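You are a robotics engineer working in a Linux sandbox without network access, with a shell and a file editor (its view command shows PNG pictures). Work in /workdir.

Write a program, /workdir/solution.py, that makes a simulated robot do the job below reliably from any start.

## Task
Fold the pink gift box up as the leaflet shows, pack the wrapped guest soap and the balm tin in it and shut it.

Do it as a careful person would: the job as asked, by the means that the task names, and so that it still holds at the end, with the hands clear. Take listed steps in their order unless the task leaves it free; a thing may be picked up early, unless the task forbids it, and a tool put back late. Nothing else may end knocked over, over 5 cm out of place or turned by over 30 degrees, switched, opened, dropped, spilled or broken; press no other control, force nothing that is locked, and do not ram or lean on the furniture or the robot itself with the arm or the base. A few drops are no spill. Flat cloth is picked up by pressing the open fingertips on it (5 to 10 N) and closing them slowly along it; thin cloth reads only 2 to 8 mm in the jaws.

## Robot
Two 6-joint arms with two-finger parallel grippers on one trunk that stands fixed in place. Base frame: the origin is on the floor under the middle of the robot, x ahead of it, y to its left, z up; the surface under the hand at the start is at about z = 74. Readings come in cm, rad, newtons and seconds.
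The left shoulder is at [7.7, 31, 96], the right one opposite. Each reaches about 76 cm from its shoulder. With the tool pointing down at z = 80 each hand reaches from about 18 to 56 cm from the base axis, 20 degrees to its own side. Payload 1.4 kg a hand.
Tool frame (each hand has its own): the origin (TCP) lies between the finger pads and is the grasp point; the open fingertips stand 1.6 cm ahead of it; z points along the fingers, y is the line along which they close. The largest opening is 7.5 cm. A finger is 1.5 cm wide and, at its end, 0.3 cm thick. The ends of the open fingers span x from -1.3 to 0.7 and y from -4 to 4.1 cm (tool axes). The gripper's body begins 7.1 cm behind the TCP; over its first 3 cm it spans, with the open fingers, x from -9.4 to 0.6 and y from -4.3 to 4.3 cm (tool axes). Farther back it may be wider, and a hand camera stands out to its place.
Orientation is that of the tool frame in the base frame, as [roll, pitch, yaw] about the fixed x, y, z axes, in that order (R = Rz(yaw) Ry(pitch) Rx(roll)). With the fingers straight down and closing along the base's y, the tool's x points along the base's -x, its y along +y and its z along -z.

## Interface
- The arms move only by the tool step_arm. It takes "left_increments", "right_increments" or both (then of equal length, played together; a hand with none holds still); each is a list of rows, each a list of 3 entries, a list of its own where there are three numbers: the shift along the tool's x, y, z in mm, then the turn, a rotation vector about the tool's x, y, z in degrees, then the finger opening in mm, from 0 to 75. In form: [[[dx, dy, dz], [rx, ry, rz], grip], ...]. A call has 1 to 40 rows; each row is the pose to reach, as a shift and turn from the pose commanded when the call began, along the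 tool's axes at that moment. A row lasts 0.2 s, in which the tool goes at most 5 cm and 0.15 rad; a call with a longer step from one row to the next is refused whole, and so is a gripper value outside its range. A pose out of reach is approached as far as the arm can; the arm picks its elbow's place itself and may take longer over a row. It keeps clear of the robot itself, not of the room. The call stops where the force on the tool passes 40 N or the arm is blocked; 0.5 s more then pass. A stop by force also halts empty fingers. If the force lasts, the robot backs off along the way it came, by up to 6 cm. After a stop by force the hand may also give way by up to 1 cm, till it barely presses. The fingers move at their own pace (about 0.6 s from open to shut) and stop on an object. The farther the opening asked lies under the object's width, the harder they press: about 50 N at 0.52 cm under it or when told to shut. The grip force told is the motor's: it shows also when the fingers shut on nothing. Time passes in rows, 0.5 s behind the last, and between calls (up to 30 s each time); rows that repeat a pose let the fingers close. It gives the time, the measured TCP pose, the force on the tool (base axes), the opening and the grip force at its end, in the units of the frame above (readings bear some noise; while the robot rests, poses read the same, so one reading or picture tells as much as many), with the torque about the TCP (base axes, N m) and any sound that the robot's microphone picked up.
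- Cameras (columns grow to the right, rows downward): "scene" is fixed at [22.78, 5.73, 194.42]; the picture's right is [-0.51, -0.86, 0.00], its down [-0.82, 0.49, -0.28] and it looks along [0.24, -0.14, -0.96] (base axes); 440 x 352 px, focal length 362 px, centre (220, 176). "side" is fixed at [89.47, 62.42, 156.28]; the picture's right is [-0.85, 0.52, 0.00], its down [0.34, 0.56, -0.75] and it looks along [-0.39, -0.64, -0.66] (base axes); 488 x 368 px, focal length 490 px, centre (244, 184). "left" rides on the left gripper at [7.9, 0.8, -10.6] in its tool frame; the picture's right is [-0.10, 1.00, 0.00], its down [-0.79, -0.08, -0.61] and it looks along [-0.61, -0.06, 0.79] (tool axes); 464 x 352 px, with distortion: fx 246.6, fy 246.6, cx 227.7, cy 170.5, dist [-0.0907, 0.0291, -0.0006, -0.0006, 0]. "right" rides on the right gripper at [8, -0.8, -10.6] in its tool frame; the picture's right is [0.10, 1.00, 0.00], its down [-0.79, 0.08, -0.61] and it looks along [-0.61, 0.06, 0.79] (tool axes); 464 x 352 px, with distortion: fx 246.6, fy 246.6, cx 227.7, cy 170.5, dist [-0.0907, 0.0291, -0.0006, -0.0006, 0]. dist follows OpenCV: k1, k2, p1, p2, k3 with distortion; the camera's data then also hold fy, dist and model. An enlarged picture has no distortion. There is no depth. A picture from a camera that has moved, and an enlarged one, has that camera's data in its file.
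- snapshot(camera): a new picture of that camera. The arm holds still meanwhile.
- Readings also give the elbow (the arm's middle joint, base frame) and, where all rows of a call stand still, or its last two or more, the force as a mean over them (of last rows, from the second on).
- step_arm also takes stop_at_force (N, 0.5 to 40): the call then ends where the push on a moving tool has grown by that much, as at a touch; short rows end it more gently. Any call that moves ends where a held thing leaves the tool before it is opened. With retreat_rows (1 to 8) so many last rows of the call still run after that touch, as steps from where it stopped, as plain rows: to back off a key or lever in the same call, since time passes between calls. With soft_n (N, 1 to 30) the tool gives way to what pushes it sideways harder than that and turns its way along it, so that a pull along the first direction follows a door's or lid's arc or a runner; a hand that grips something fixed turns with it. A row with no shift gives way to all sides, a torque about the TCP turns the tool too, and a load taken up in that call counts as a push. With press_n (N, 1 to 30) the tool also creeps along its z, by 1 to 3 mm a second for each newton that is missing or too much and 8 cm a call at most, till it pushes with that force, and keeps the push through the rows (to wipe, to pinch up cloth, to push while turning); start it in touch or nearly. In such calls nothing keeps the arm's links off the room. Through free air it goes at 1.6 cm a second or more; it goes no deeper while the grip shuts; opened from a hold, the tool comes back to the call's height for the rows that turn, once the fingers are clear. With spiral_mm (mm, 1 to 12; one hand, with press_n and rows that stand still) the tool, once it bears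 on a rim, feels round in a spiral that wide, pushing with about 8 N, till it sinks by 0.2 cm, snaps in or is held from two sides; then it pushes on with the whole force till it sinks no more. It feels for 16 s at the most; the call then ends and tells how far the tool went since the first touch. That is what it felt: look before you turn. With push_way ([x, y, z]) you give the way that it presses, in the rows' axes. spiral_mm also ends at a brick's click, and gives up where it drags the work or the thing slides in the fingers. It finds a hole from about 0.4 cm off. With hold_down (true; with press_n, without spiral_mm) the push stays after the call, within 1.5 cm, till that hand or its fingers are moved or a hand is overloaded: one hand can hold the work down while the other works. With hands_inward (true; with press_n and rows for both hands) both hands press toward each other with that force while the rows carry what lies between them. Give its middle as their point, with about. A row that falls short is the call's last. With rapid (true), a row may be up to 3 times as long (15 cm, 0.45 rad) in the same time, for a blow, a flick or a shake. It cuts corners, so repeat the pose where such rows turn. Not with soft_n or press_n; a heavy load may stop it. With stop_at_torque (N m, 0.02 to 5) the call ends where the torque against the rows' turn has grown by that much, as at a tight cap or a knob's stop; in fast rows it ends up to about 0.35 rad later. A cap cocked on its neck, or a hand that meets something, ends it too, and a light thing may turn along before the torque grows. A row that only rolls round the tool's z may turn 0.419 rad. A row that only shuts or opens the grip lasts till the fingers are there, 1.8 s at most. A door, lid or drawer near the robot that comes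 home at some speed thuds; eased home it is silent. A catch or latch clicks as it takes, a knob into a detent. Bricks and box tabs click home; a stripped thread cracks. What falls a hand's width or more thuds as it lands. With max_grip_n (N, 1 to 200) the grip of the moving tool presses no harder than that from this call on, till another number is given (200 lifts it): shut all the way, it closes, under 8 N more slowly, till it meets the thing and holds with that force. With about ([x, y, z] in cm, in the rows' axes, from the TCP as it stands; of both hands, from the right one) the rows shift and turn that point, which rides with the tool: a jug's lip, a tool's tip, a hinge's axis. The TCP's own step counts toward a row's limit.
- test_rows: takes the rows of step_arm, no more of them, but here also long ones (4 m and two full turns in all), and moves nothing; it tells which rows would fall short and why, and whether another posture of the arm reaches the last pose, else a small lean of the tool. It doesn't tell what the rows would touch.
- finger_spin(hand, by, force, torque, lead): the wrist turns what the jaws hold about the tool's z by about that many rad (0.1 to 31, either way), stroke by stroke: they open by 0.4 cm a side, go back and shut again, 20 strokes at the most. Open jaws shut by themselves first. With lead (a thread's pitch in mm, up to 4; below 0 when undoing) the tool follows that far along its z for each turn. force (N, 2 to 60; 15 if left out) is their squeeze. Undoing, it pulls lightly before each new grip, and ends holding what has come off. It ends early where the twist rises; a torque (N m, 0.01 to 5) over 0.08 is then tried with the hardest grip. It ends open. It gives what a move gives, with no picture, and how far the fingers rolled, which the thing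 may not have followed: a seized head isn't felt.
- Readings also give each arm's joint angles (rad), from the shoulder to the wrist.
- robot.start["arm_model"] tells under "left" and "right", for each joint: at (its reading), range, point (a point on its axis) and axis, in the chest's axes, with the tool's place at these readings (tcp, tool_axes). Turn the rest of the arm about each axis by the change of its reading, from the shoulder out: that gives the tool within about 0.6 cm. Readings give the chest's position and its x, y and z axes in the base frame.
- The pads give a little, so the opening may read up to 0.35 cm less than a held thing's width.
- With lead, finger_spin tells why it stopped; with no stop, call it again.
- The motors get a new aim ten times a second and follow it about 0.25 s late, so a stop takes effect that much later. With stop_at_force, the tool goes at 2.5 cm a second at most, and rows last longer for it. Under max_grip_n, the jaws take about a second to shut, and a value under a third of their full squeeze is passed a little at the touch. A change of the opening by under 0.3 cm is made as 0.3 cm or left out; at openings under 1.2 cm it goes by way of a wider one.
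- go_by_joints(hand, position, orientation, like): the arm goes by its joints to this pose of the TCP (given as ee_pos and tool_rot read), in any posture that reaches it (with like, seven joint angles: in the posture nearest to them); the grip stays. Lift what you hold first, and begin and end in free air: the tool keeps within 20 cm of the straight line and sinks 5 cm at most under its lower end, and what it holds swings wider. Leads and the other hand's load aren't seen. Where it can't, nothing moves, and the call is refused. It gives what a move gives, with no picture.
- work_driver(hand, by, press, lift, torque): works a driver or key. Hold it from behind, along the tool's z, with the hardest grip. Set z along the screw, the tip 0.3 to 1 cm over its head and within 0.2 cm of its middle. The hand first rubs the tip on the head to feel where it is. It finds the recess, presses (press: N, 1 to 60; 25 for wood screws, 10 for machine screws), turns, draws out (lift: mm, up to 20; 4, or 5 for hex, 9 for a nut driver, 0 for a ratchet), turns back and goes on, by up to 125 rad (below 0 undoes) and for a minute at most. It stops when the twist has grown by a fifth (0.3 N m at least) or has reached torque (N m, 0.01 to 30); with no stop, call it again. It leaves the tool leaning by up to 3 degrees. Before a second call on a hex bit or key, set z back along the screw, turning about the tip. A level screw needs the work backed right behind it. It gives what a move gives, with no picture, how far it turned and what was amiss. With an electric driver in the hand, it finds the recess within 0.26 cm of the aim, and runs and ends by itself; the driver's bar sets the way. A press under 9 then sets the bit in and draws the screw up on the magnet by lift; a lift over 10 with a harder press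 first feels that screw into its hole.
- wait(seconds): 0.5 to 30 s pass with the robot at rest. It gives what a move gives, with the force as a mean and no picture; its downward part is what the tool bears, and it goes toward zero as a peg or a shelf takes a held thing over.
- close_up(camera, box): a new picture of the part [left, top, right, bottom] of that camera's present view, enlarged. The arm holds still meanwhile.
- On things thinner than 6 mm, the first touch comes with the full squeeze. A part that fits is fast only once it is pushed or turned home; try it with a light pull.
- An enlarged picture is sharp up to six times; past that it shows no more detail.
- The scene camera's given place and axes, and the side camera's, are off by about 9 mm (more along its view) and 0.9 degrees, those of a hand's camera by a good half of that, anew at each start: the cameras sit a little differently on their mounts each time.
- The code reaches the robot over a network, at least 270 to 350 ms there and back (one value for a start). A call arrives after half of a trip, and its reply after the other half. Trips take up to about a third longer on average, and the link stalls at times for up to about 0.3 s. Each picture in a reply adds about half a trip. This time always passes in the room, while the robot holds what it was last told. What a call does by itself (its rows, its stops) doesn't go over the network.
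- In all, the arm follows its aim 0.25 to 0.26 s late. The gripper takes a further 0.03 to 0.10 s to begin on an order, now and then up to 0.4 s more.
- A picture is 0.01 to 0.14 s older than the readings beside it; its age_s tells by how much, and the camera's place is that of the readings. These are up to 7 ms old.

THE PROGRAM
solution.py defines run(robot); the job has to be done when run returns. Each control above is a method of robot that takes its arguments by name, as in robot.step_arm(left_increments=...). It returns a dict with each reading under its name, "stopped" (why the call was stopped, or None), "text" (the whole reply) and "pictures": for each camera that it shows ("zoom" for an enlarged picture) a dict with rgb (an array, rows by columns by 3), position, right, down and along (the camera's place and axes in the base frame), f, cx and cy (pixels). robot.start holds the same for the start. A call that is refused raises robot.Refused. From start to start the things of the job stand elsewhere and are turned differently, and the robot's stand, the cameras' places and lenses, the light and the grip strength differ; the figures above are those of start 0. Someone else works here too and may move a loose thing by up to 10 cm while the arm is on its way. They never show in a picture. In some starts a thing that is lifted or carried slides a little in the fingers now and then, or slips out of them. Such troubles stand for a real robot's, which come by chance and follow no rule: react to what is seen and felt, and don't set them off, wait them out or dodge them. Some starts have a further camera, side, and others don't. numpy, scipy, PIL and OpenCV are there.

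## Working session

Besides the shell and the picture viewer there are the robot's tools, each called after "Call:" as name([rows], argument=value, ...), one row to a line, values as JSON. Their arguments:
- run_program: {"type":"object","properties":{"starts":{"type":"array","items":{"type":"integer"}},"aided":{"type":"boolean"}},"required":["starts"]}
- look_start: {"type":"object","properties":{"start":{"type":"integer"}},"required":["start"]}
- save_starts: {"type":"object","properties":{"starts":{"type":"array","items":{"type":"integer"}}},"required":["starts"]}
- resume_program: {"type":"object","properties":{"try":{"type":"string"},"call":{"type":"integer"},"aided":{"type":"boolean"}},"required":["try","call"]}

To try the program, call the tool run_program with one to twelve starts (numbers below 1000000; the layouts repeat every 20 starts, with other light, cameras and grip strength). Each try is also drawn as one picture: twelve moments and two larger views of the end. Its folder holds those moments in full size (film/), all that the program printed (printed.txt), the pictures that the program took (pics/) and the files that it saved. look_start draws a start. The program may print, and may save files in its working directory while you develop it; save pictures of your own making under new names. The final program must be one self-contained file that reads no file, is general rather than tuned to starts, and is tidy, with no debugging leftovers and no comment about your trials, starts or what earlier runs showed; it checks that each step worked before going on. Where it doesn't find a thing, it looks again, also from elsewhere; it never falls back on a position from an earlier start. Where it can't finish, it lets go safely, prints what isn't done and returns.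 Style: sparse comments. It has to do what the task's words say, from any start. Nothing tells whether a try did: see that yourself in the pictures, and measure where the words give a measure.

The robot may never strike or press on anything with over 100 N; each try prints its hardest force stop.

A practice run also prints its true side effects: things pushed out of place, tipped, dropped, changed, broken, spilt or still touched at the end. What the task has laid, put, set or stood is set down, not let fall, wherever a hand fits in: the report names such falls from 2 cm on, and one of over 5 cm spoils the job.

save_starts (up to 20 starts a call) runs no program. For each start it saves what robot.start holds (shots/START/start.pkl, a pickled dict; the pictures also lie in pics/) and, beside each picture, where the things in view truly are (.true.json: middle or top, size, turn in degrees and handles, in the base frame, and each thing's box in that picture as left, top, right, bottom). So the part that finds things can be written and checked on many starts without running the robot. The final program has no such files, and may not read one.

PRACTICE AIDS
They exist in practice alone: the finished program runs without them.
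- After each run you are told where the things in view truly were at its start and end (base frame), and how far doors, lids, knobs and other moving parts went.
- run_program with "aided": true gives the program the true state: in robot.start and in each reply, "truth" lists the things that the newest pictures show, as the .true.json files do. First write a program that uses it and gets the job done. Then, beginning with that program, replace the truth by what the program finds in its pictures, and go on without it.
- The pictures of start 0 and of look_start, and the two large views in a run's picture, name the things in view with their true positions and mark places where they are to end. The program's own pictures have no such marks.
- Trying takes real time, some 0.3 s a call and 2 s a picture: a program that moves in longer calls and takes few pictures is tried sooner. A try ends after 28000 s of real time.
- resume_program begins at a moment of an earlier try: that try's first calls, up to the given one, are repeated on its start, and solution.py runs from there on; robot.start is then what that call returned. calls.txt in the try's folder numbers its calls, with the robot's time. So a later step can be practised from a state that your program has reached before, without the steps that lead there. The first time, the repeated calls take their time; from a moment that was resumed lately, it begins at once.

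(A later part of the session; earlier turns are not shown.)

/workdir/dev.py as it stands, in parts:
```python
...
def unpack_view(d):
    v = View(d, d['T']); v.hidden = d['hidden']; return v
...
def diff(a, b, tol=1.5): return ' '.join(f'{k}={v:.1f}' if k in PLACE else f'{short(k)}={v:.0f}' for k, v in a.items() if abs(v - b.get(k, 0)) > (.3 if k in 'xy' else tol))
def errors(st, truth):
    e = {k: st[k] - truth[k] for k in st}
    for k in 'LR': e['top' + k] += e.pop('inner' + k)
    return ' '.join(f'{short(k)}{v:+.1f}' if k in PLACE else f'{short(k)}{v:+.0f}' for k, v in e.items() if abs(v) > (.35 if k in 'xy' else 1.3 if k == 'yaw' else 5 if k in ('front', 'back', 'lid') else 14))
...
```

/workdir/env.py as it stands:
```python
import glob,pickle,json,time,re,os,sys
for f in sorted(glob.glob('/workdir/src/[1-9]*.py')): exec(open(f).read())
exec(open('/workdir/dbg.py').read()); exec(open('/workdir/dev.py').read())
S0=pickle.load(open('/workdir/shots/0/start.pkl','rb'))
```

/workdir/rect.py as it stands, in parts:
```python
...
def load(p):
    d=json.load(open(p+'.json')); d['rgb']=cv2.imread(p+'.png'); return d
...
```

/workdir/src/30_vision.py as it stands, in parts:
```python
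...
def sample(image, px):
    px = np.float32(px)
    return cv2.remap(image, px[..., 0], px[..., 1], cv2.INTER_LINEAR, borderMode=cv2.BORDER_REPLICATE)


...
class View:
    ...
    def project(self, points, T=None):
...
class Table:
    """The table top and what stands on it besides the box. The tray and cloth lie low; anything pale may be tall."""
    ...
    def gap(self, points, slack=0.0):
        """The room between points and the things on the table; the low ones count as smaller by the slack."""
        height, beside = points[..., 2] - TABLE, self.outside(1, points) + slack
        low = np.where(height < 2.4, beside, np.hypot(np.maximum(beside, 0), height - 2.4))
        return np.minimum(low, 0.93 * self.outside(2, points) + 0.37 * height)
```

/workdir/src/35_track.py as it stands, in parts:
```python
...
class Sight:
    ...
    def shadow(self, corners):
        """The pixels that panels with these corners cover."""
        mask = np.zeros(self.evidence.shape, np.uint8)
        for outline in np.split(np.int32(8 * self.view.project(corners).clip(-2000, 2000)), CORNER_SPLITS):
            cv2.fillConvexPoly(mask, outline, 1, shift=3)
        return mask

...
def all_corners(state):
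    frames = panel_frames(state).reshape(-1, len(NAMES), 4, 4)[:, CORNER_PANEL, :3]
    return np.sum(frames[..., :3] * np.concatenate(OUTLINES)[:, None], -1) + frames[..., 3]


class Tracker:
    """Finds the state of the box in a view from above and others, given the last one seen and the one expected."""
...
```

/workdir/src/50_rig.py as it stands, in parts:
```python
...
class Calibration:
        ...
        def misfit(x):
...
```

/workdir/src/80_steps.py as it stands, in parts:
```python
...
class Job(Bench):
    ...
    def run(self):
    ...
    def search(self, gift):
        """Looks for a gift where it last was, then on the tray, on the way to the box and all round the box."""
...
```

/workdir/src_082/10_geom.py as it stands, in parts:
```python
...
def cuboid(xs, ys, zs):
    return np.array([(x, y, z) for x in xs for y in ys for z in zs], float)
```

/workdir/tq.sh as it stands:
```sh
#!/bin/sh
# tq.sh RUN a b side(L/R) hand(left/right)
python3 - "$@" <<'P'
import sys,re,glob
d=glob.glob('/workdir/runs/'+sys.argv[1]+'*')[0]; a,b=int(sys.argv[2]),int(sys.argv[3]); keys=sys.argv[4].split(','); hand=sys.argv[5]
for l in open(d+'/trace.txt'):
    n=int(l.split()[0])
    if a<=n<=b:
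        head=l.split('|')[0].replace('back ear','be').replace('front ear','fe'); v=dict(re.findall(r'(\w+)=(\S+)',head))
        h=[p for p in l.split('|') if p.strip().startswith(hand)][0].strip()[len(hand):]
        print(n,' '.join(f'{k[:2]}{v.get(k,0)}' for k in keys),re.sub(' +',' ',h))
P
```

```bash
cd /workdir; export OMP_NUM_THREADS=1; ./tq.sh 083_start2 294 312 back,lid,beL,wingL left | cut -c1-90; grep -n "raise_side" -A0 runs/082_start5/log.txt | cut -c1-200; ls runs/082_start5/ck*pkl | tail -5 | tr '\n' ' '; for r in 082_start5 083_start5 083_start4 083_start2 082_start1; do python - $r <<'EOF'
import sys,re
L=open('/workdir/runs/'+sys.argv[1]+'/trace.txt').read().split('\n')
out=[];k=0
for l in L:
    if re.search(r'left w7\.(1|2)\d',l) and 'back earR=' in l and 'step_arm' in l and k<20:
        v=dict(re.findall(r'(\w+)=(\S+)',l.split('|')[0])); p=[float(x) for x in re.search(r'left w\S+ g\S+ \[([^]]*)\]',l).group(1).split()]
        if float(v.get('earR',0))>60: k+=1; out.append('%s/%s/%s:%.1f,%.1f'%(v.get('outerL',0),v.get('topL',0),v.get('innerL',0),p[1]-float(v['y']),p[2]-74))
print(sys.argv[1],' '.join(out))
EOF
done
```

```text
294 ba79 li-7 be-21 wi0  w0.00 g0 [0]
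295 ba79 li-7 be-21 wi0  w0.00 g39 [47.4 -8.8 77.4]
296 ba79 li-7 be-21 wi0  w0.00 g0 [0]
297 ba79 li-7 be-10 wi0  w0.00 g39 [46.4 -8.3 77.6]
298 ba87 li-7 be10 wi0  w0.00 g40 [44.8 -8.2 78.5]
299 ba89 li-7 be30 wi0  w0.00 g40 [42.9 -8.5 78.6]
300 ba92 li-7 be31 wi1  w0.00 g39 [42.2 -9. 79. ]
301 ba91 li-7 be65 wi57  w0.00 g40 [ 40.6 -11.4 79.5]
302 ba88 li-7 be81 wi72  w0.00 g39 [ 40.6 -12.5 79.7]
303 ba86 li-7 be101 wi88  w0.00 g39 [ 41.1 -13.7 79.9]
304 ba81 li-6 be127 wi101  w0.00 g40 [ 42.3 -14.8 80. ]
305 ba75 li-7 be145 wi111  w0.00 g40 [ 43. -15.7 79.9]
306 ba75 li-9 be161 wi120  w0.00 g39 [ 43.6 -16.3 79.7]
307 ba75 li-9 be134 wi109  w0.00 g40 [ 42.2 -15.5 79.1]
308 ba79 li-9 be113 wi99  w0.00 g40 [ 41. -14.5 79.1]
309 ba80 li-9 be100 wi91  w0.00 g40 [ 40.3 -13.7 79. ]
310 ba80 li-9 be86 wi63  w0.00 g40 [ 39.5 -12.5 79.4]
311 ba80 li-9 be87 wi63  w0.00 g39 [ 39.5 -12.5 79.4]
312 ba80 li-9 be87 wi63  w0.00 g0 [0]
35:# raise_side outerL room [1.8 3.8 1.3 0.6] [2.4 1.6 1.4 1.2] 0 0 0 -0 0 2 2 1 1 1 0 0 0 1 2 3 5 13 37 59 80 94 75 46 46 
runs/082_start5/ck_0503.pkl runs/082_start5/ck_0549.pkl runs/082_start5/ck_0566.pkl runs/082_start5/ck_0610.pkl runs/082_start5/ck_0651.pkl 082_start5 0/0/0:18.7,2.0 0/0/0:19.4,2.9 2/1/0:20.0,3.6 2/1/0:20.4,3.5 0/1/0:21.8,3.5 0/1/0:21.4,3.2 0/1/0:20.7,2.1 0/1/0:20.7,1.8 0/1/0:20.2,1.9 0/1/0:18.7,1.9 0/1/0:19.3,3.0 2/1/1:19.9,3.6 3/2/1:20.6,3.9 5/4/4:20.2,5.1 13/12/11:19.0,8.6
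083_start5 0/0/0:18.6,1.9 0/0/0:19.2,2.8 0/0/0:20.2,3.5 0/0/0:20.4,3.5 0/0/0:21.9,3.5 0/0/0:21.3,3.4 0/0/0:20.6,2.2 0/0/0:20.6,1.9 0/0/0:19.4,1.8 0/0/0:18.6,1.9 0/0/0:19.3,2.9 0/0/0:20.1,3.5 1/0/0:21.1,3.9 2/1/0:21.0,4.5 0/0/0:18.2,8.9 0/0/0:20.3,10.1 0/0/0:20.3,4.9 0/0/0:20.6,4.6 0/0/0:20.6,4.6 0/0/0:20.5,2.6
083_start4 0/0/0:21.0,6.6 0/0/0:20.8,4.8 0/0/0:21.1,4.5 0/0/0:21.0,4.5 0/0/0:20.9,2.4 0/0/0:21.1,2.0 0/0/0:20.3,2.1 0/0/0:19.1,2.1 0/0/0:19.8,3.0 0/0/0:20.7,3.8 0/0/0:21.0,3.7 0/0/0:22.3,3.8 0/0/0:21.7,3.5 0/0/0:21.1,2.3 0/0/0:21.2,2.0 0/0/0:20.0,2.0 0/0/0:19.0,2.0 0/0/0:19.7,3.0 0/0/0:20.6,3.7 1/0/0:21.6,4.1
083_start2 0/0/0:25.7,8.9 0/0/0:24.1,4.4 0/0/0:24.1,4.4 0/0/0:24.1,4.3 0/0/0:24.1,4.4 0/0/0:24.1,4.1 0/0/0:22.3,4.4 0/0/0:22.0,4.6 0/0/0:20.3,7.8 0/0/0:25.6,9.4 0/0/0:24.2,4.4 0/0/0:24.2,4.4 0/0/0:24.0,4.2 0/0/0:23.4,4.6 0/0/0:23.8,4.4 0/0/0:23.8,4.4 0/0/0:23.7,4.5 0/0/0:25.0,8.8 0/0/0:25.0,8.8 0/0/0:25.0,8.8
082_start1 0/1/0:21.2,13.8 0/1/0:20.8,4.2 0/1/0:20.8,4.2 0/1/0:20.8,2.1 0/1/0:20.8,1.8 0/1/0:20.5,1.9 0/0/0:18.9,2.0 0/0/0:19.5,2.9 1/0/0:20.4,3.6 2/1/1:20.4,3.5 0/1/1:21.8,3.5 0/1/1:21.4,3.1 0/1/1:20.8,1.9 0/1/1:20.8,1.8 0/1/1:20.2,1.9 0/1/1:18.8,2.0 0/1/1:19.5,2.9 2/1/1:20.2,3.5 3/2/2:20.1,3.7 5/4/4:20.1,5.0
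```

```bash
cd /workdir; export OMP_NUM_THREADS=1; cat > t48.py <<'EOF'
exec(open('/workdir/env.py').read())
for ck in sys.argv[1:]:
    c=pickle.load(open('/workdir/runs/'+ck+'.pkl','rb')); print(ck,diff(c['extra']['job']['state'],{},.7))
EOF
python t48.py 083_start2/ck_0374 083_start2/ck_0403 083_start2/ck_0466 083_start2/ck_0520 083_start5/ck_0454 083_start4/ck_0414 083_start13/ck_0224; cat src/35_track.py
```

```text
083_start2/ck_0374 front=73 back=71 lid=-7 tuck=-2 feL=88 beL=86 wL=64 oL=4 iL=-14 feR=92 beR=91 wR=-3 tR=4 iR=-7 x=38.8 y=-21.0 yaw=-3.7
083_start2/ck_0403 front=73 back=70 lid=-6 tuck=-2 feL=88 beL=86 wL=64 oL=4 tL=1 iL=-13 feR=91 beR=91 wR=-1 tR=4 iR=-7 x=38.8 y=-21.0 yaw=-3.7
083_start2/ck_0466 front=88 back=72 lid=-7 tuck=-3 feL=86 beL=84 wL=64 oL=1 tL=5 iL=-10 feR=92 beR=92 wR=-3 tR=3 iR=-7 x=38.3 y=-23.7 yaw=12.0
083_start2/ck_0520 front=87 back=70 lid=-6 tuck=-3 feL=87 beL=86 wL=65 oL=43 tL=8 iL=-2 feR=92 beR=91 wR=-2 oR=-1 tR=5 iR=-6 x=38.0 y=-21.5
083_start5/ck_0454 front=87 back=67 lid=-6 feL=88 beL=93 wL=1 oL=-2 tL=9 iL=-6 feR=87 beR=93 wR=1 oR=-4 tR=7 iR=-2 x=38.0 y=-20.7
083_start4/ck_0414 front=73 back=63 lid=-5 tuck=-1 feL=84 beL=91 oL=-2 tL=1 iL=1 feR=89 beR=91 oR=-2 tR=7 iR=-5 x=37.9 y=-20.7 yaw=-1.7
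083_start13/ck_0224 front=-2 back=81 lid=-6 feL=-3 beL=-14 oL=-4 tL=6 feR=-1 beR=-15 oR=-2 tR=26 iR=-27 x=36.7 y=-19.9 yaw=-71.4
# ---------------------------------------------------------------- seeing the box in any state of folding

def make_creases():
    """For each point of the rim, the panel whose crease it lies on; 0 for a cut edge."""
    crease = np.zeros(len(RIM_PANEL), int)
    for i, (parent, pivot, axis, outline) in list(enumerate(PANELS.values()))[1:]:
        along, across = np.array(axis), np.array([-axis[1], axis[0]])
        ends = [p @ along for p in np.array(outline) if abs((p - pivot) @ across) < 0.01]
        crease[np.isin(RIM_PANEL, (i, NAMES.index(parent))) & (abs((RIM_UV - pivot) @ across) < 0.01)
               & (RIM_UV @ along > min(ends) - 0.1) & (RIM_UV @ along < max(ends) + 0.1)] = i
    return crease


RIM_CREASE = make_creases()
EDGE = np.nonzero((RIM_CREASE != RIM_PANEL) | (RIM_PANEL == 0))[0]


class Sight:
    """What a view tells about the box: where card is, and how sharply the picture changes across any line."""

    def __init__(self, view):
        self.view, self.start = view, view.T
        R, G, B = cv2.split(cv2.GaussianBlur(np.float32(view.rgb), (0, 0), 0.7) + 12)
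        red, clear = np.log(R / G), view.hidden == 0
        gate = np.clip((np.log(B / G) + 0.3) / 0.15, 0, 1) * np.clip((0.95 - red) / 0.2, 0, 1) * np.clip((R - B) / 6, 0, 1)
        card = cv2.morphologyEx(np.clip((red - 0.12) / 0.14, 0, 1) * gate, cv2.MORPH_CLOSE, disc(1))
        outlines = cv2.findContours(np.uint8(card > 0.5), cv2.RETR_EXTERNAL, cv2.CHAIN_APPROX_SIMPLE)[0]
        enclosed = cv2.drawContours(np.zeros_like(card), outlines, -1, 1, -1)
        self.evidence = np.maximum(2 * card - 1, enclosed - 1) * np.clip((R - 30) / 20, 0, 1) * clear
        dx, dy = (cv2.Sobel(np.dstack([np.log(R + 10), 1.5 * red]), -1, *d, scale=1 / 8) for d in ((1, 0), (0, 1)))
        near = cv2.dilate(card, disc(2)) * cv2.erode(np.uint8(clear), disc(1))
        relief = np.dstack([(a * b).sum(2) for a, b in ((dx, dx), (dx, dy), (dy, dy))])
        relief *= (near / (relief[..., 0] + relief[..., 2] + 0.04 ** 2))[..., None]
        self.fine, self.wide = (cv2.GaussianBlur(relief, (0, 0), blur) for blur in (0.8, 2.0))

    @staticmethod
    def across(relief, px, normal):
        xx, xy, yy = np.moveaxis(sample(relief, px), -1, 0)
        return xx * normal[..., 0] ** 2 + 2 * xy * normal[..., 0] * normal[..., 1] + yy * normal[..., 1] ** 2

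    def edges(self, state, which):
        """For many states, the rim's points in their panels and in the picture, their normals and their visible lengths."""
        view, frames, panel = self.view, panel_frames(state).reshape(-1, len(NAMES), 4, 4), RIM_PANEL[which]
        eyes = (inv(frames) @ view.T[:, 3])[..., :3]
        uv, out, eye = RIM_UV[which], RIM_OUT[which], eyes[:, panel]
        cut_shows = (np.sum((eye[..., :2] - uv) * out, -1) > 0) & (RIM_CREASE[which] == 0)
        local = np.dstack([uv + 0 * eye[..., :2], np.where(cut_shows, 0, np.sign(eye[..., 2]) * CARD / 2)])
        axes = frames[:, panel, :3]
        points = np.sum(axes[..., :3] * local[:, :, None], -1) + axes[..., 3]
        px = view.project(points)
        along = view.project(points + 0.05 * (axes[..., 1] * out[:, :1] - axes[..., 0] * out[:, 1:])) - px
        length = norm(along, axis=-1) + 1e-9
        rays, shown = np.float32(np.swapaxes(points - view.T[:3, 3], 1, 2)), view.shows(points)
        short = 1 - 0.35 / norm(rays, axis=1)
        for i, (normals, limits) in enumerate(BOUNDS):
            d, e = np.float32(np.swapaxes(frames[:, i, :3, :3], 1, 2)) @ rays, np.float32(eyes[:, i, :, None])
            t = -e[:, 2] / (d[:, 2] + 1e-9)
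            beyond = np.float32(normals) @ (e[:, :2] + t[:, None] * d[:, :2]) - np.float32(limits)[:, None]
            shown &= (beyond.max(1) > 0.1) | (t < 0) | (t > short) | (panel == i) | (RIM_CREASE[which] == i) & (i > 0)
        fold = np.sum(axes[..., 2] * frames[..., :3, 2][:, RIM_CREASE[which]], -1)
        sharp = np.where(RIM_CREASE[which] > 0, np.clip(0.9 - fold, 0, 0.5), 1)
        return local, px, along[..., ::-1] * (1, -1) / length[..., None], 10 * length * shown * sharp

    def shadow(self, corners):
        """The pixels that panels with these corners cover."""
        mask = np.zeros(self.evidence.shape, np.uint8)
        for outline in np.split(np.int32(8 * self.view.project(corners).clip(-2000, 2000)), CORNER_SPLITS):
            cv2.fillConvexPoly(mask, outline, 1, shift=3)
        return mask

    def score(self, state):
        """How well each of many states agrees with the picture."""
        _, px, normal, length = self.edges(state, EDGE[::2])
        sharp = np.minimum(self.across(self.wide, px, normal), 0.55)
        cover = [cv2.sumElems(self.evidence * self.shadow(corners))[0] for corners in all_corners(state)]
        return 2 * np.sum(length * (sharp - 0.25), 1) / 0.3 + np.array(cover) / 4

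    def match(self, state, reach):
        """Pairs the edges that should show with those found; returns their misfit, as a function, and their weights."""
        local, px, normal, length = (a[0] for a in self.edges(state, EDGE))
        keep = (length > 0.3) | (length == length.max())
        panel, local, px, normal = RIM_PANEL[EDGE][keep], local[keep], px[keep], normal[keep]
        steps = np.arange(-reach - 1, reach + 2)
        sharp = self.across(self.fine, px[:, None] + steps[:, None] * normal[:, None], normal[:, None])
        best = steps[np.argmax(sharp * (1 - 0.5 * (steps / (reach + 1)) ** 2), 1)]
        peak = np.maximum(sharp - 0.5 * sharp.max(1, keepdims=True), 0) * (abs(steps - best[:, None]) <= 3) + 1e-9
        seen = px + (peak @ steps / peak.sum(1))[:, None] * normal

        def error(frames, x):
            return np.sum((self.view.project(place_points(frames, panel, local), self.start @ nudge(x)) - seen) * normal, 1)

        return error, np.clip(sharp.max(1) / 0.4 - 0.4, 0, 1) * np.minimum(length[keep] / 4, 1)


CORNER_PANEL = np.repeat(np.arange(len(NAMES)), [len(outline) for outline in OUTLINES])
CORNER_SPLITS = np.nonzero(np.diff(CORNER_PANEL))[0] + 1


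def all_corners(state):
    frames = panel_frames(state).reshape(-1, len(NAMES), 4, 4)[:, CORNER_PANEL, :3]
    return np.sum(frames[..., :3] * np.concatenate(OUTLINES)[:, None], -1) + frames[..., 3]


class Tracker:
    """Finds the state of the box in a view from above and others, given the last one seen and the one expected."""

    def __init__(self, views, seen, expected, free):
        self.sights, self.seen, self.expected, self.free = [Sight(view) for view in views], seen, expected, free
        self.slips = np.zeros((len(views), 6))

    def best(self, states):
        score = sum(sight.score(states) for sight in self.sights)
        for name in self.free:
            odd = np.minimum(abs(states[name] - self.expected[name]), 3 + abs(states[name] - self.seen[name]))
            score = score - 8 * np.log1p((odd / 8) ** 2)
        i = np.argmax(score)
        return score[i], {key: float(value[i] if np.ndim(value) else value) for key, value in states.items()}

    def slide(self, state, yaws, reach):
        """The state moved to where its shadow covers the card seen from above best."""
        sight, floor = self.sights[0], box_axes(state)[:3, 3]
        evidence, best = cv2.resize(sight.evidence, None, fx=0.25, fy=0.25, interpolation=cv2.INTER_AREA), (-np.inf,)
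        pad = int(reach * sight.view.f / sight.view.depth(floor) / 4) + 1
        evidence = cv2.copyMakeBorder(evidence, *[pad] * 4, cv2.BORDER_CONSTANT, value=-0.2)
        for yaw, corners in zip(yaws, all_corners({**state, 'yaw': yaws})):
            shape = cv2.resize(np.float32(sight.shadow(corners)), None, fx=0.25, fy=0.25, interpolation=cv2.INTER_AREA)
            _, top, _, at = cv2.minMaxLoc(cv2.matchTemplate(evidence, shape, cv2.TM_CCORR))
            best = max(best, (top - 0.2 * abs(yaw - state['yaw']), yaw, at))
        x, y, _ = sight.view.on_plane(sight.view.project(floor) + 4 * (np.array(best[2]) - pad), TABLE)[0]
        return {**state, 'x': x, 'y': y, 'yaw': best[1]}

    def scan(self, state, names):
        for name in names:
            low = -4 if name in ('front', 'back', 'outerL', 'outerR') else -28
            state = self.best({**state, name: np.r_[state[name], np.arange(low, 112, 7)]})[1]
        return state

    def scan_chains(self, state, changed):
        """Tries all shapes of a side that was rolled, and of the lid with its tuck."""
        first, second, _ = cuboid(range(0, 91, 10), range(0, 101, 10), (0,)).T
        for root, *rest in ('outerL', 'topL', 'innerL'), ('outerR', 'topR', 'innerR'), ('lid', 'tuck'):
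            if set(rest) & set(changed):
                state = self.best({**state, root: np.r_[state[root], first], **{name: np.r_[state[name], second] for name in rest}})[1]
        return state

    def refine(self, state, reaches):
        keys, start = [*PLACE, *self.free], state
        sigma = np.r_[3, 3, 10, [10] * len(self.free), [0.02] * 3, [0.0002] * 3, ([0.3] * 3 + [0.012] * 3) * (len(self.sights) - 1)]
        x = np.r_[np.zeros(len(keys)), self.slips.ravel()]

        def unpack(x):
            return {**start, **{key: start[key] + d for key, d in zip(keys, x)}}, x[len(keys):].reshape(-1, 6)

        def error(x):
            state, slips = unpack(x)
            frames = panel_frames(state)
            return np.concatenate([error(frames, slip) for error, slip in zip(errors, slips)])

        for reach in reaches:
            errors, weights = zip(*(sight.match(state, reach) for sight in self.sights))
            x, _ = robust_fit(error, np.concatenate(weights), x, sigma, 0.4 + reach / 4, 1)
            state, self.slips = unpack(x)
            for sight, slip in zip(self.sights, self.slips):
                sight.view.T = sight.start @ nudge(slip)
        return state

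    def scan_place(self, state, size):
        steps = np.r_[cuboid(range(-2, 3), range(-2, 3), (0,)), cuboid(range(-1, 2), range(-1, 2), (-4, 4))] * size
        return self.best({**state, **{key: state[key] + d for key, d in zip(PLACE, steps.T)}})[1]

    def run(self):
        seen, expected = self.seen, self.expected
        changed = [name for name in self.free if abs(expected[name] - seen[name]) > 8]
        yaws = np.arange(min(seen['yaw'], expected['yaw']) - 36, max(seen['yaw'], expected['yaw']) + 37, 3)
        starts = []
        for state in [expected] + [{**expected, **{name: seen[name] for name in changed}}] * bool(changed):
            moved = self.slide(state, yaws, 25)
            starts += [state, self.slide(moved, moved['yaw'] + np.arange(-3, 3.1, 1), 3)]
        state = self.best({key: np.array([start[key] for start in starts]) for key in expected})[1]
        for size, reaches in (0.9, (7, 4)), (0.5, (4, 3)):
            state = self.scan(self.scan_chains(self.scan_place(state, size), changed), self.free)
            state = self.refine(self.scan_place(state, size / 2), reaches)
        return state

    def misfit(self, state):
        """How much of the card seen from above is at odds with the state, as a share of all."""
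        sight = self.sights[0]
        shadow, card = sight.shadow(all_corners(state)[0]), sight.evidence > 0.5
        card &= np.any([blob for blob in blobs(cv2.erode(np.uint8(card), disc(2)), 200) if shadow[blob].any()] + [shadow], 0)
        odd = (sight.evidence < -0.5) & (cv2.erode(shadow, disc(2)) > 0) | card & (cv2.dilate(shadow, disc(3)) == 0)
        return (odd.sum() + 100) / (card.sum() + 100)
```

```bash
cd /workdir; export OMP_NUM_THREADS=1; cat t42.py | head -30; ls runs/083_start17/obs*; python - <<'EOF'
exec(open('/workdir/env.py').read())
r=pickle.load(open('runs/083_start17/obs_0203.pkl','rb')); vs=[unpack_view(v) for v in r['views']]
t=Tracker(vs,r['seen'],r['expected'],r['free']); st=t.run(); print(t.misfit(st),errors(st,r['truth']))
s=t.sights[0]; sh=s.shadow(all_corners(st)[0]); im=vs[0].rgb.copy(); ev=np.uint8(127+127*s.evidence)
c=cv2.findContours(sh,cv2.RETR_EXTERNAL,cv2.CHAIN_APPROX_SIMPLE)[0]; ev=cv2.drawContours(np.dstack([ev]*3).copy(),c,-1,(0,0,255),1)
cv2.imwrite('v/a.png',np.hstack([im[...,::-1],ev]))
EOF
```

```text
from t41 import *
rows=[]
for f in sys.argv[1:]:
    a,b=f.split('/'); a=a.replace('_','_start'); d,vs,st,tr=one(f'runs/{a}/obs_{b}.pkl',True)
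    sc=lambda s:[round(float(x.score(s)[0])) for x in tr.sights]
    print(f,d['tag'],'\n est',diff(st,{},5),sc(st),'\n tru',diff(d['truth'],{},5),sc(d['truth']))
    rows.append(np.hstack([draw(v,st,(0,255,0)) for v in vs]))
cv2.imwrite('v/a.png', np.vstack(rows)[...,::-1])
runs/083_start17/obs_0074.pkl
runs/083_start17/obs_0203.pkl
runs/083_start17/obs_0209.pkl
runs/083_start17/obs_0215.pkl
runs/083_start17/obs_0221.pkl
0.28368666257358516 
```

View /workdir/v/a.png

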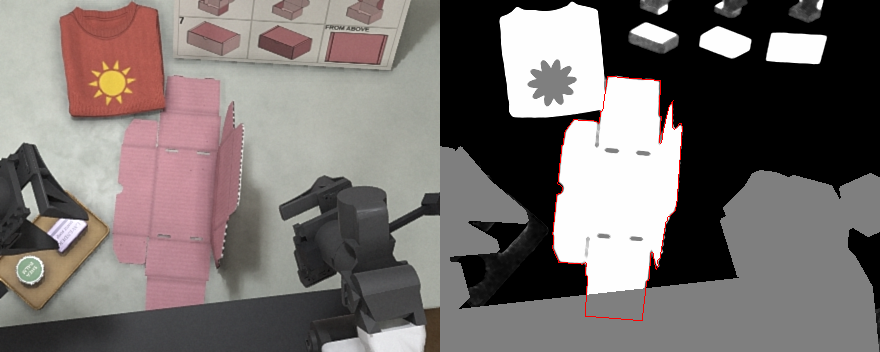

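```bash
cd /workdir; export OMP_NUM_THREADS=1; sed -n '/^class Table/,$p' src/30_vision.py; sed -n '/    def look(/,/^class Calibration/p' src/50_rig.py; python - <<'EOF'
exec(open('/workdir/env.py').read())
d=pickle.load(open('runs/083_start17/table.pkl','rb')); vs=[unpack_view(v) for v in d['views']]; T=Table(vs,d['blank'])
P=cuboid(np.arange(90,0,-.25),np.arange(60,-60,-.25),(74.2,)).reshape(360,-1,3); g=T.gap(P,1.0)
im=sample(np.float32(vs[1].rgb),vs[1].project(P)); im[g<0.1]*=.5; im[(g<0.1),2]+=120
cv2.imwrite('v/a.png',im[...,::-1])
EOF
```

```text
class TableMap:
    """A grid over the table; rows run along x and columns along y."""

    def __init__(self, cell, z=TABLE):
        self.cell, self.origin = cell, np.array([-15.0, -85.0])
        X, Y = np.meshgrid(np.arange(-15, 100, cell), np.arange(-85, 70, cell), indexing='ij')
        self.points = np.stack([X, Y, np.full_like(X, z)], -1)

    def pixels(self, points):
        return ((np.asarray(points)[..., :2] - self.origin) / self.cell)[..., ::-1]

    def draw(self, view, image):
        return sample(image, view.project(self.points))


def find_blank(view, near=None):
    """The place of the flat blank that fits the card seen best, and how much of it shows as card."""
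    grid = TableMap(0.6, TABLE + CARD)
    seen = view.shows(grid.points)
    evidence = (grid.draw(view, np.float32(view.card)) * 2 - 1) * seen
    allowed = np.ones_like(seen) if near is None else norm(grid.points[..., :2] - (near['x'], near['y']), axis=-1) < 8
    best = (-np.inf, None)
    for yaw in np.arange(-180, 180, 3) if near is None else near['yaw'] + np.arange(-10, 11, 2):
        shape = np.zeros((105, 105), np.float32)
        for corners in panel_corners({'x': 0, 'y': 0, 'yaw': yaw}):
            cv2.fillPoly(shape, [np.int32(np.round(corners[:, 1::-1] / grid.cell + 52))], 1)
        score = np.where(allowed, cv2.filter2D(evidence, -1, shape, borderType=cv2.BORDER_CONSTANT), -np.inf)
        at = np.unravel_index(np.argmax(score), score.shape)
        if score[at] / shape.sum() > best[0]:
            best = (score[at] / shape.sum(), {'x': grid.points[at][0], 'y': grid.points[at][1], 'yaw': float(yaw)})
    return best[1], best[0]


def ray_hits(frames, eye, points):
    """The part of the way from the eye to each point at which each panel is met."""
    hits = np.full((len(frames), len(points)), np.inf)
    for i, (T, (normals, limits)) in enumerate(zip(frames, BOUNDS)):
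        e, d = (eye - T[:3, 3]) @ T[:3, :3], (points - eye) @ T[:3, :3]
        t = (np.sign(e[2]) * CARD / 2 - e[2]) / np.where(abs(d[:, 2]) < 1e-9, 1e-9, d[:, 2])
        inside = ((e[:2] + t[:, None] * d[:, :2]) @ normals.T < limits + 0.03).all(1) & (t > 0)
        hits[i, inside] = t[inside]
    return hits


def place_points(frames, panel, local):
    return np.einsum('nij,nj->ni', frames[panel, :3, :3], local) + frames[panel, :3, 3]


class Rim:
    """The card's edges that a view should show, matched to the edges found up to reach pixels off."""

    def __init__(self, view, state, reach):
        self.view = view
        frames, eye = panel_frames(state), view.T[:3, 3]
        facing = np.sign(np.einsum('ij,ij->i', eye - frames[:, :3, 3], frames[:, :3, 2]))
        local = np.c_[RIM_UV, facing[RIM_PANEL] * CARD / 2]
        P = place_points(frames, RIM_PANEL, local)
        out = np.einsum('nij,nj->ni', frames[RIM_PANEL, :3, :2], RIM_OUT)
        px = view.project(P)
        along = view.project(P + 0.05 * np.cross(frames[RIM_PANEL, :3, 2], out)) - px
        normal = np.c_[along[:, 1], -along[:, 0]] / (norm(along, axis=1)[:, None] + 1e-9)
        breadth = np.sum(normal * (view.project(P + 0.05 * out) - px), 1) * 20
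        normal *= np.sign(breadth)[:, None]
        ok = view.shows(P) & (abs(breadth) * view.depth(P) > 0.15 * view.f)
        distance = norm(P - eye, axis=1)
        hits = ray_hits(frames, eye, P - 0.1 * out)
        hits[RIM_PANEL, np.arange(len(P))] = np.inf
        ok &= (hits.min(0) - 1) * distance > -0.25
        hits = ray_hits(frames, eye, P + 0.4 * out)
        hits[0, (RIM_PANEL == 0) & (abs(RIM_UV) < (5, 8.5)).all(1)] = np.inf
        ok &= (hits.min(0) - 1) * distance > 0.8
        self.panel, self.local, self.px, self.normal = RIM_PANEL[ok], local[ok], px[ok], normal[ok]
        self.seen, self.weight = self.px, np.zeros(0)
        if ok.any():
            self.match(reach)

    def match(self, reach):
        steps = np.arange(-reach - 2, reach + 3)
        px = self.px[:, None] + steps[None, :, None] * self.normal[:, None]
        m, hidden = sample(self.view.pink, px), sample(self.view.hidden, px) > 0
        drop = m[:, 1:-3] - m[:, 3:-1] + 0.5 * (m[:, :-4] - m[:, 4:])
        drop /= 1.5 * np.maximum(m[:, :-4], m[:, 1:-3]) + 20
        drop[hidden[:, 4:] | hidden[:, :-4]] = 0
        steps = steps[2:-2]
        k = np.clip(np.argmax(drop * (1 - 0.4 * (steps / reach) ** 2), 1), 1, len(steps) - 2)
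        a, b, c = (drop[np.arange(len(k)), k + j] for j in (-1, 0, 1))
        offset = steps[k] + np.clip(0.5 * (a - c) / np.minimum(a - 2 * b + c, -1e-6), -1, 1)
        self.seen = self.px + offset[:, None] * self.normal
        self.weight = np.clip((b - 0.1) / 0.25, 0, 1)

    def error(self, frames, T=None):
        px = self.view.project(place_points(frames, self.panel, self.local), T)
        return np.sum((px - self.seen) * self.normal, 1)


def robust_fit(error, weight, x, sigma, scale, rounds=2):
    """Fits x, held toward zero by sigma; returns x and its information matrix."""
    for _ in range(rounds):
        e = error(x)
        J = np.stack([(error(x + 1e-3 * s * d) - e) / (1e-3 * s) for s, d in zip(sigma, np.eye(len(x)))], 1)
        step = np.zeros(len(x))
        for _ in range(4):
            w = weight / (1 + ((e + J @ step) / scale) ** 2) ** 2 / (2 * scale) ** 2
            H = J.T @ (J * w[:, None]) + np.diag(sigma ** -2.0)
            step = -np.linalg.solve(H, J.T @ (w * e) + x / sigma ** 2)
        x = x + step
    return x, H


def locate_camera(view, state):
    """Moves the view's camera till the box fits; returns the pose's information matrix, or None."""
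    start, frames, x = view.T, panel_frames(state), np.zeros(6)
    for reach in (24, 14, 8, 4, 3):
        rim = Rim(view, state, reach)
        if len(rim.weight) < 80:
            return None
        x, H = robust_fit(lambda x: rim.error(frames, start @ nudge(x)), rim.weight, x,
                          np.repeat([1.5, 0.05], 3), reach / 3)
        view.T = start @ nudge(x)
    return H if np.mean((rim.weight > 0.3) & (abs(rim.error(frames)) < 2)) > 0.65 else None


def fingertip_ray(picture):
    """Where the one dark finger in an enlarged picture ends, on the camera's unit plane."""
    f, level = picture['f'], cv2.GaussianBlur(picture['rgb'].max(2), (0, 0), 1.0)
    quarter = len(level) // 4
    dark = level < 0.6 * np.percentile(level[-quarter:], 5) + 0.4 * np.median(level[:quarter])
    n, labels, stats, _ = cv2.connectedComponentsWithStats(
        cv2.morphologyEx(np.uint8(dark), cv2.MORPH_OPEN, np.ones((5, 5))))
    if n < 2:
        return None
    rows, cols = np.nonzero(labels == 1 + np.argmax(stats[1:, 4]))
    end = rows < rows.min() + 0.01 * f
    return np.array([cols[end].mean() + 0.5 - picture['cx'], rows[end].mean() - 0.006 * f + 0.5 - picture['cy']]) / f


def disc(radius):
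    return cv2.getStructuringElement(cv2.MORPH_ELLIPSE, (2 * radius + 1, 2 * radius + 1))


def filled_hull(mask):
    return cv2.fillConvexPoly(np.zeros(mask.shape, np.uint8), cv2.convexHull(cv2.findNonZero(np.uint8(mask))), 1)


def blobs(mask, least):
    n, labels, stats, _ = cv2.connectedComponentsWithStats(np.uint8(mask))
    return [labels == i for i in np.argsort(-stats[:, 4]) if i and stats[i, 4] >= least]


def shades(rgb):
    """Brightness, redness and blueness, as logarithms."""
    R, G, B = cv2.split(np.log(np.float32(rgb) + 8))
    return np.stack([G, R - G, B - G], -1)


class Table:
    """The table top and what stands on it besides the box. The tray and cloth lie low; anything pale may be tall."""

    def __init__(self, views, blank):
        self.grid = grid = TableMap(0.5)
        seen, colour = np.zeros(grid.points.shape[:2], bool), np.zeros(grid.points.shape, np.float32)
        for view in views:
            shown = view.shows(grid.points)
            colour[shown] = shades(grid.draw(view, cv2.GaussianBlur(view.rgb, (0, 0), 0.7)))[shown]
            seen |= shown
        card = np.zeros(seen.shape, np.uint8)
        for corners in panel_corners(blank):
            cv2.fillPoly(card, [np.int32(np.round(grid.pixels(corners)))], 1)
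        card, ring = (cv2.dilate(card, disc(radius)) > 0 for radius in (3, 24))
        seen &= ~card
        ring &= seen
        self.white = np.median(colour[ring & (colour[..., 0] >= np.median(colour[ring, 0]))], 0)
        light, red, blue = np.moveaxis(colour - self.white, -1, 0)
        rough = cv2.morphologyEx(light, cv2.MORPH_GRADIENT, disc(1))
        bare = seen & (light > -1) & (abs(red) < 0.06 - 0.06 * light) & (abs(blue) < 0.08 - 0.2 * light) & (rough < 0.15)
        bare = cv2.morphologyEx(np.uint8(bare), cv2.MORPH_OPEN, disc(3)) > 0
        bare = np.any([blob for blob in blobs(bare, 100) if (blob & ring).any() and np.median(light[blob]) > -0.5], 0)
        top = filled_hull(bare | (norm(grid.points - box_axes(blank)[:3, 3], axis=-1) < 11))
        things = cv2.morphologyEx(np.uint8(seen & ~bare) & cv2.erode(top, disc(3)), cv2.MORPH_OPEN, disc(3))
        wood = cv2.morphologyEx(np.uint8((red > 0.1) & (blue < -0.15 + 0.1 * light)) & things, cv2.MORPH_OPEN, disc(1))
        cloth = cv2.morphologyEx(np.uint8(red > 0.45) & things, cv2.MORPH_OPEN, disc(3))
        low, tall = np.zeros_like(top), np.zeros_like(top)
        trays = blobs(cv2.morphologyEx(wood & (1 - cv2.dilate(cloth, disc(4))), cv2.MORPH_CLOSE, disc(3)), 150)
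        self.trays = [grid.points[filled_hull(blob) > 0].mean(0) for blob in trays]
        for blob in trays + blobs(cloth, 500):
            low |= filled_hull(blob)
        for blob in blobs(cv2.morphologyEx(things & (1 - cv2.dilate(low, disc(4))), cv2.MORPH_OPEN, disc(3)), 120):
            if grid.points[blob][:, 0].mean() > blank['x'] + 20:
                tall |= cv2.dilate(filled_hull(blob), disc(1))
        self.maps = [grid.cell * (cv2.distanceTransform(1 - mask, cv2.DIST_L2, 5) - cv2.distanceTransform(mask, cv2.DIST_L2, 5))
                     for mask in (top, low, tall)]

    def outside(self, which, points):
        """How far points lie outside the table top (0), the low things (1) or the tall ones (2)."""
        col, row = np.moveaxis(np.int32(self.grid.pixels(points) + 0.5), -1, 0)
        field = self.maps[which]
        return field[row.clip(0, field.shape[0] - 1), col.clip(0, field.shape[1] - 1)]

    def gap(self, points, slack=0.0):
        """The room between points and the things on the table; the low ones count as smaller by the slack."""
        height, beside = points[..., 2] - TABLE, self.outside(1, points) + slack
        low = np.where(height < 2.4, beside, np.hypot(np.maximum(beside, 0), height - 2.4))
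        return np.minimum(low, 0.93 * self.outside(2, points) + 0.37 * height)


    def look(self, arm):
        view = View(self.robot.snapshot(camera=arm.name)['pictures'][arm.name], arm.camera())
        view.hide(arm.hulls(own_view=True) + self.other(arm).hulls() + [BEAM])
        return view

    def look_down(self, centre=None, size=50.0):
        """A view from the scene camera, enlarged to that size around a point."""
        if centre is None:
            picture = self.robot.snapshot(camera='scene')['pictures']['scene']
        else:
            whole = View(self.scene_picture, self.scene_pose)
            frame = np.array([whole.w, whole.h])
            half = frame / 2 * min(1, whole.f * size / whole.depth(centre) / whole.h)
            middle = np.clip(whole.project(np.asarray(centre)), half, frame - half)
            picture = self.robot.close_up(camera='scene', box=[*map(float, middle - half), *map(float, middle + half)])
            picture = picture['pictures']['zoom']
        view = View(picture, self.scene_pose)
        view.hide(self.left.hulls() + self.right.hulls() + [BEAM], 2)
        return view

    def rest_pose(self, arm):
        return Step(pose(rz(20 * arm.side) @ ry(-20) @ DOWN, (33, 48 * arm.side, TABLE + 20)), 7.5)

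    def rest(self, *arms, clear=10.0):
        self.travel({arm: self.rest_pose(arm) for arm in arms or self.arms}, clear)


class Calibration:[ WARN:0@0.450] global loadsave.cpp:1063 imwrite_ Unsupported depth image for selected encoder is fallbacked to CV_8U.
```

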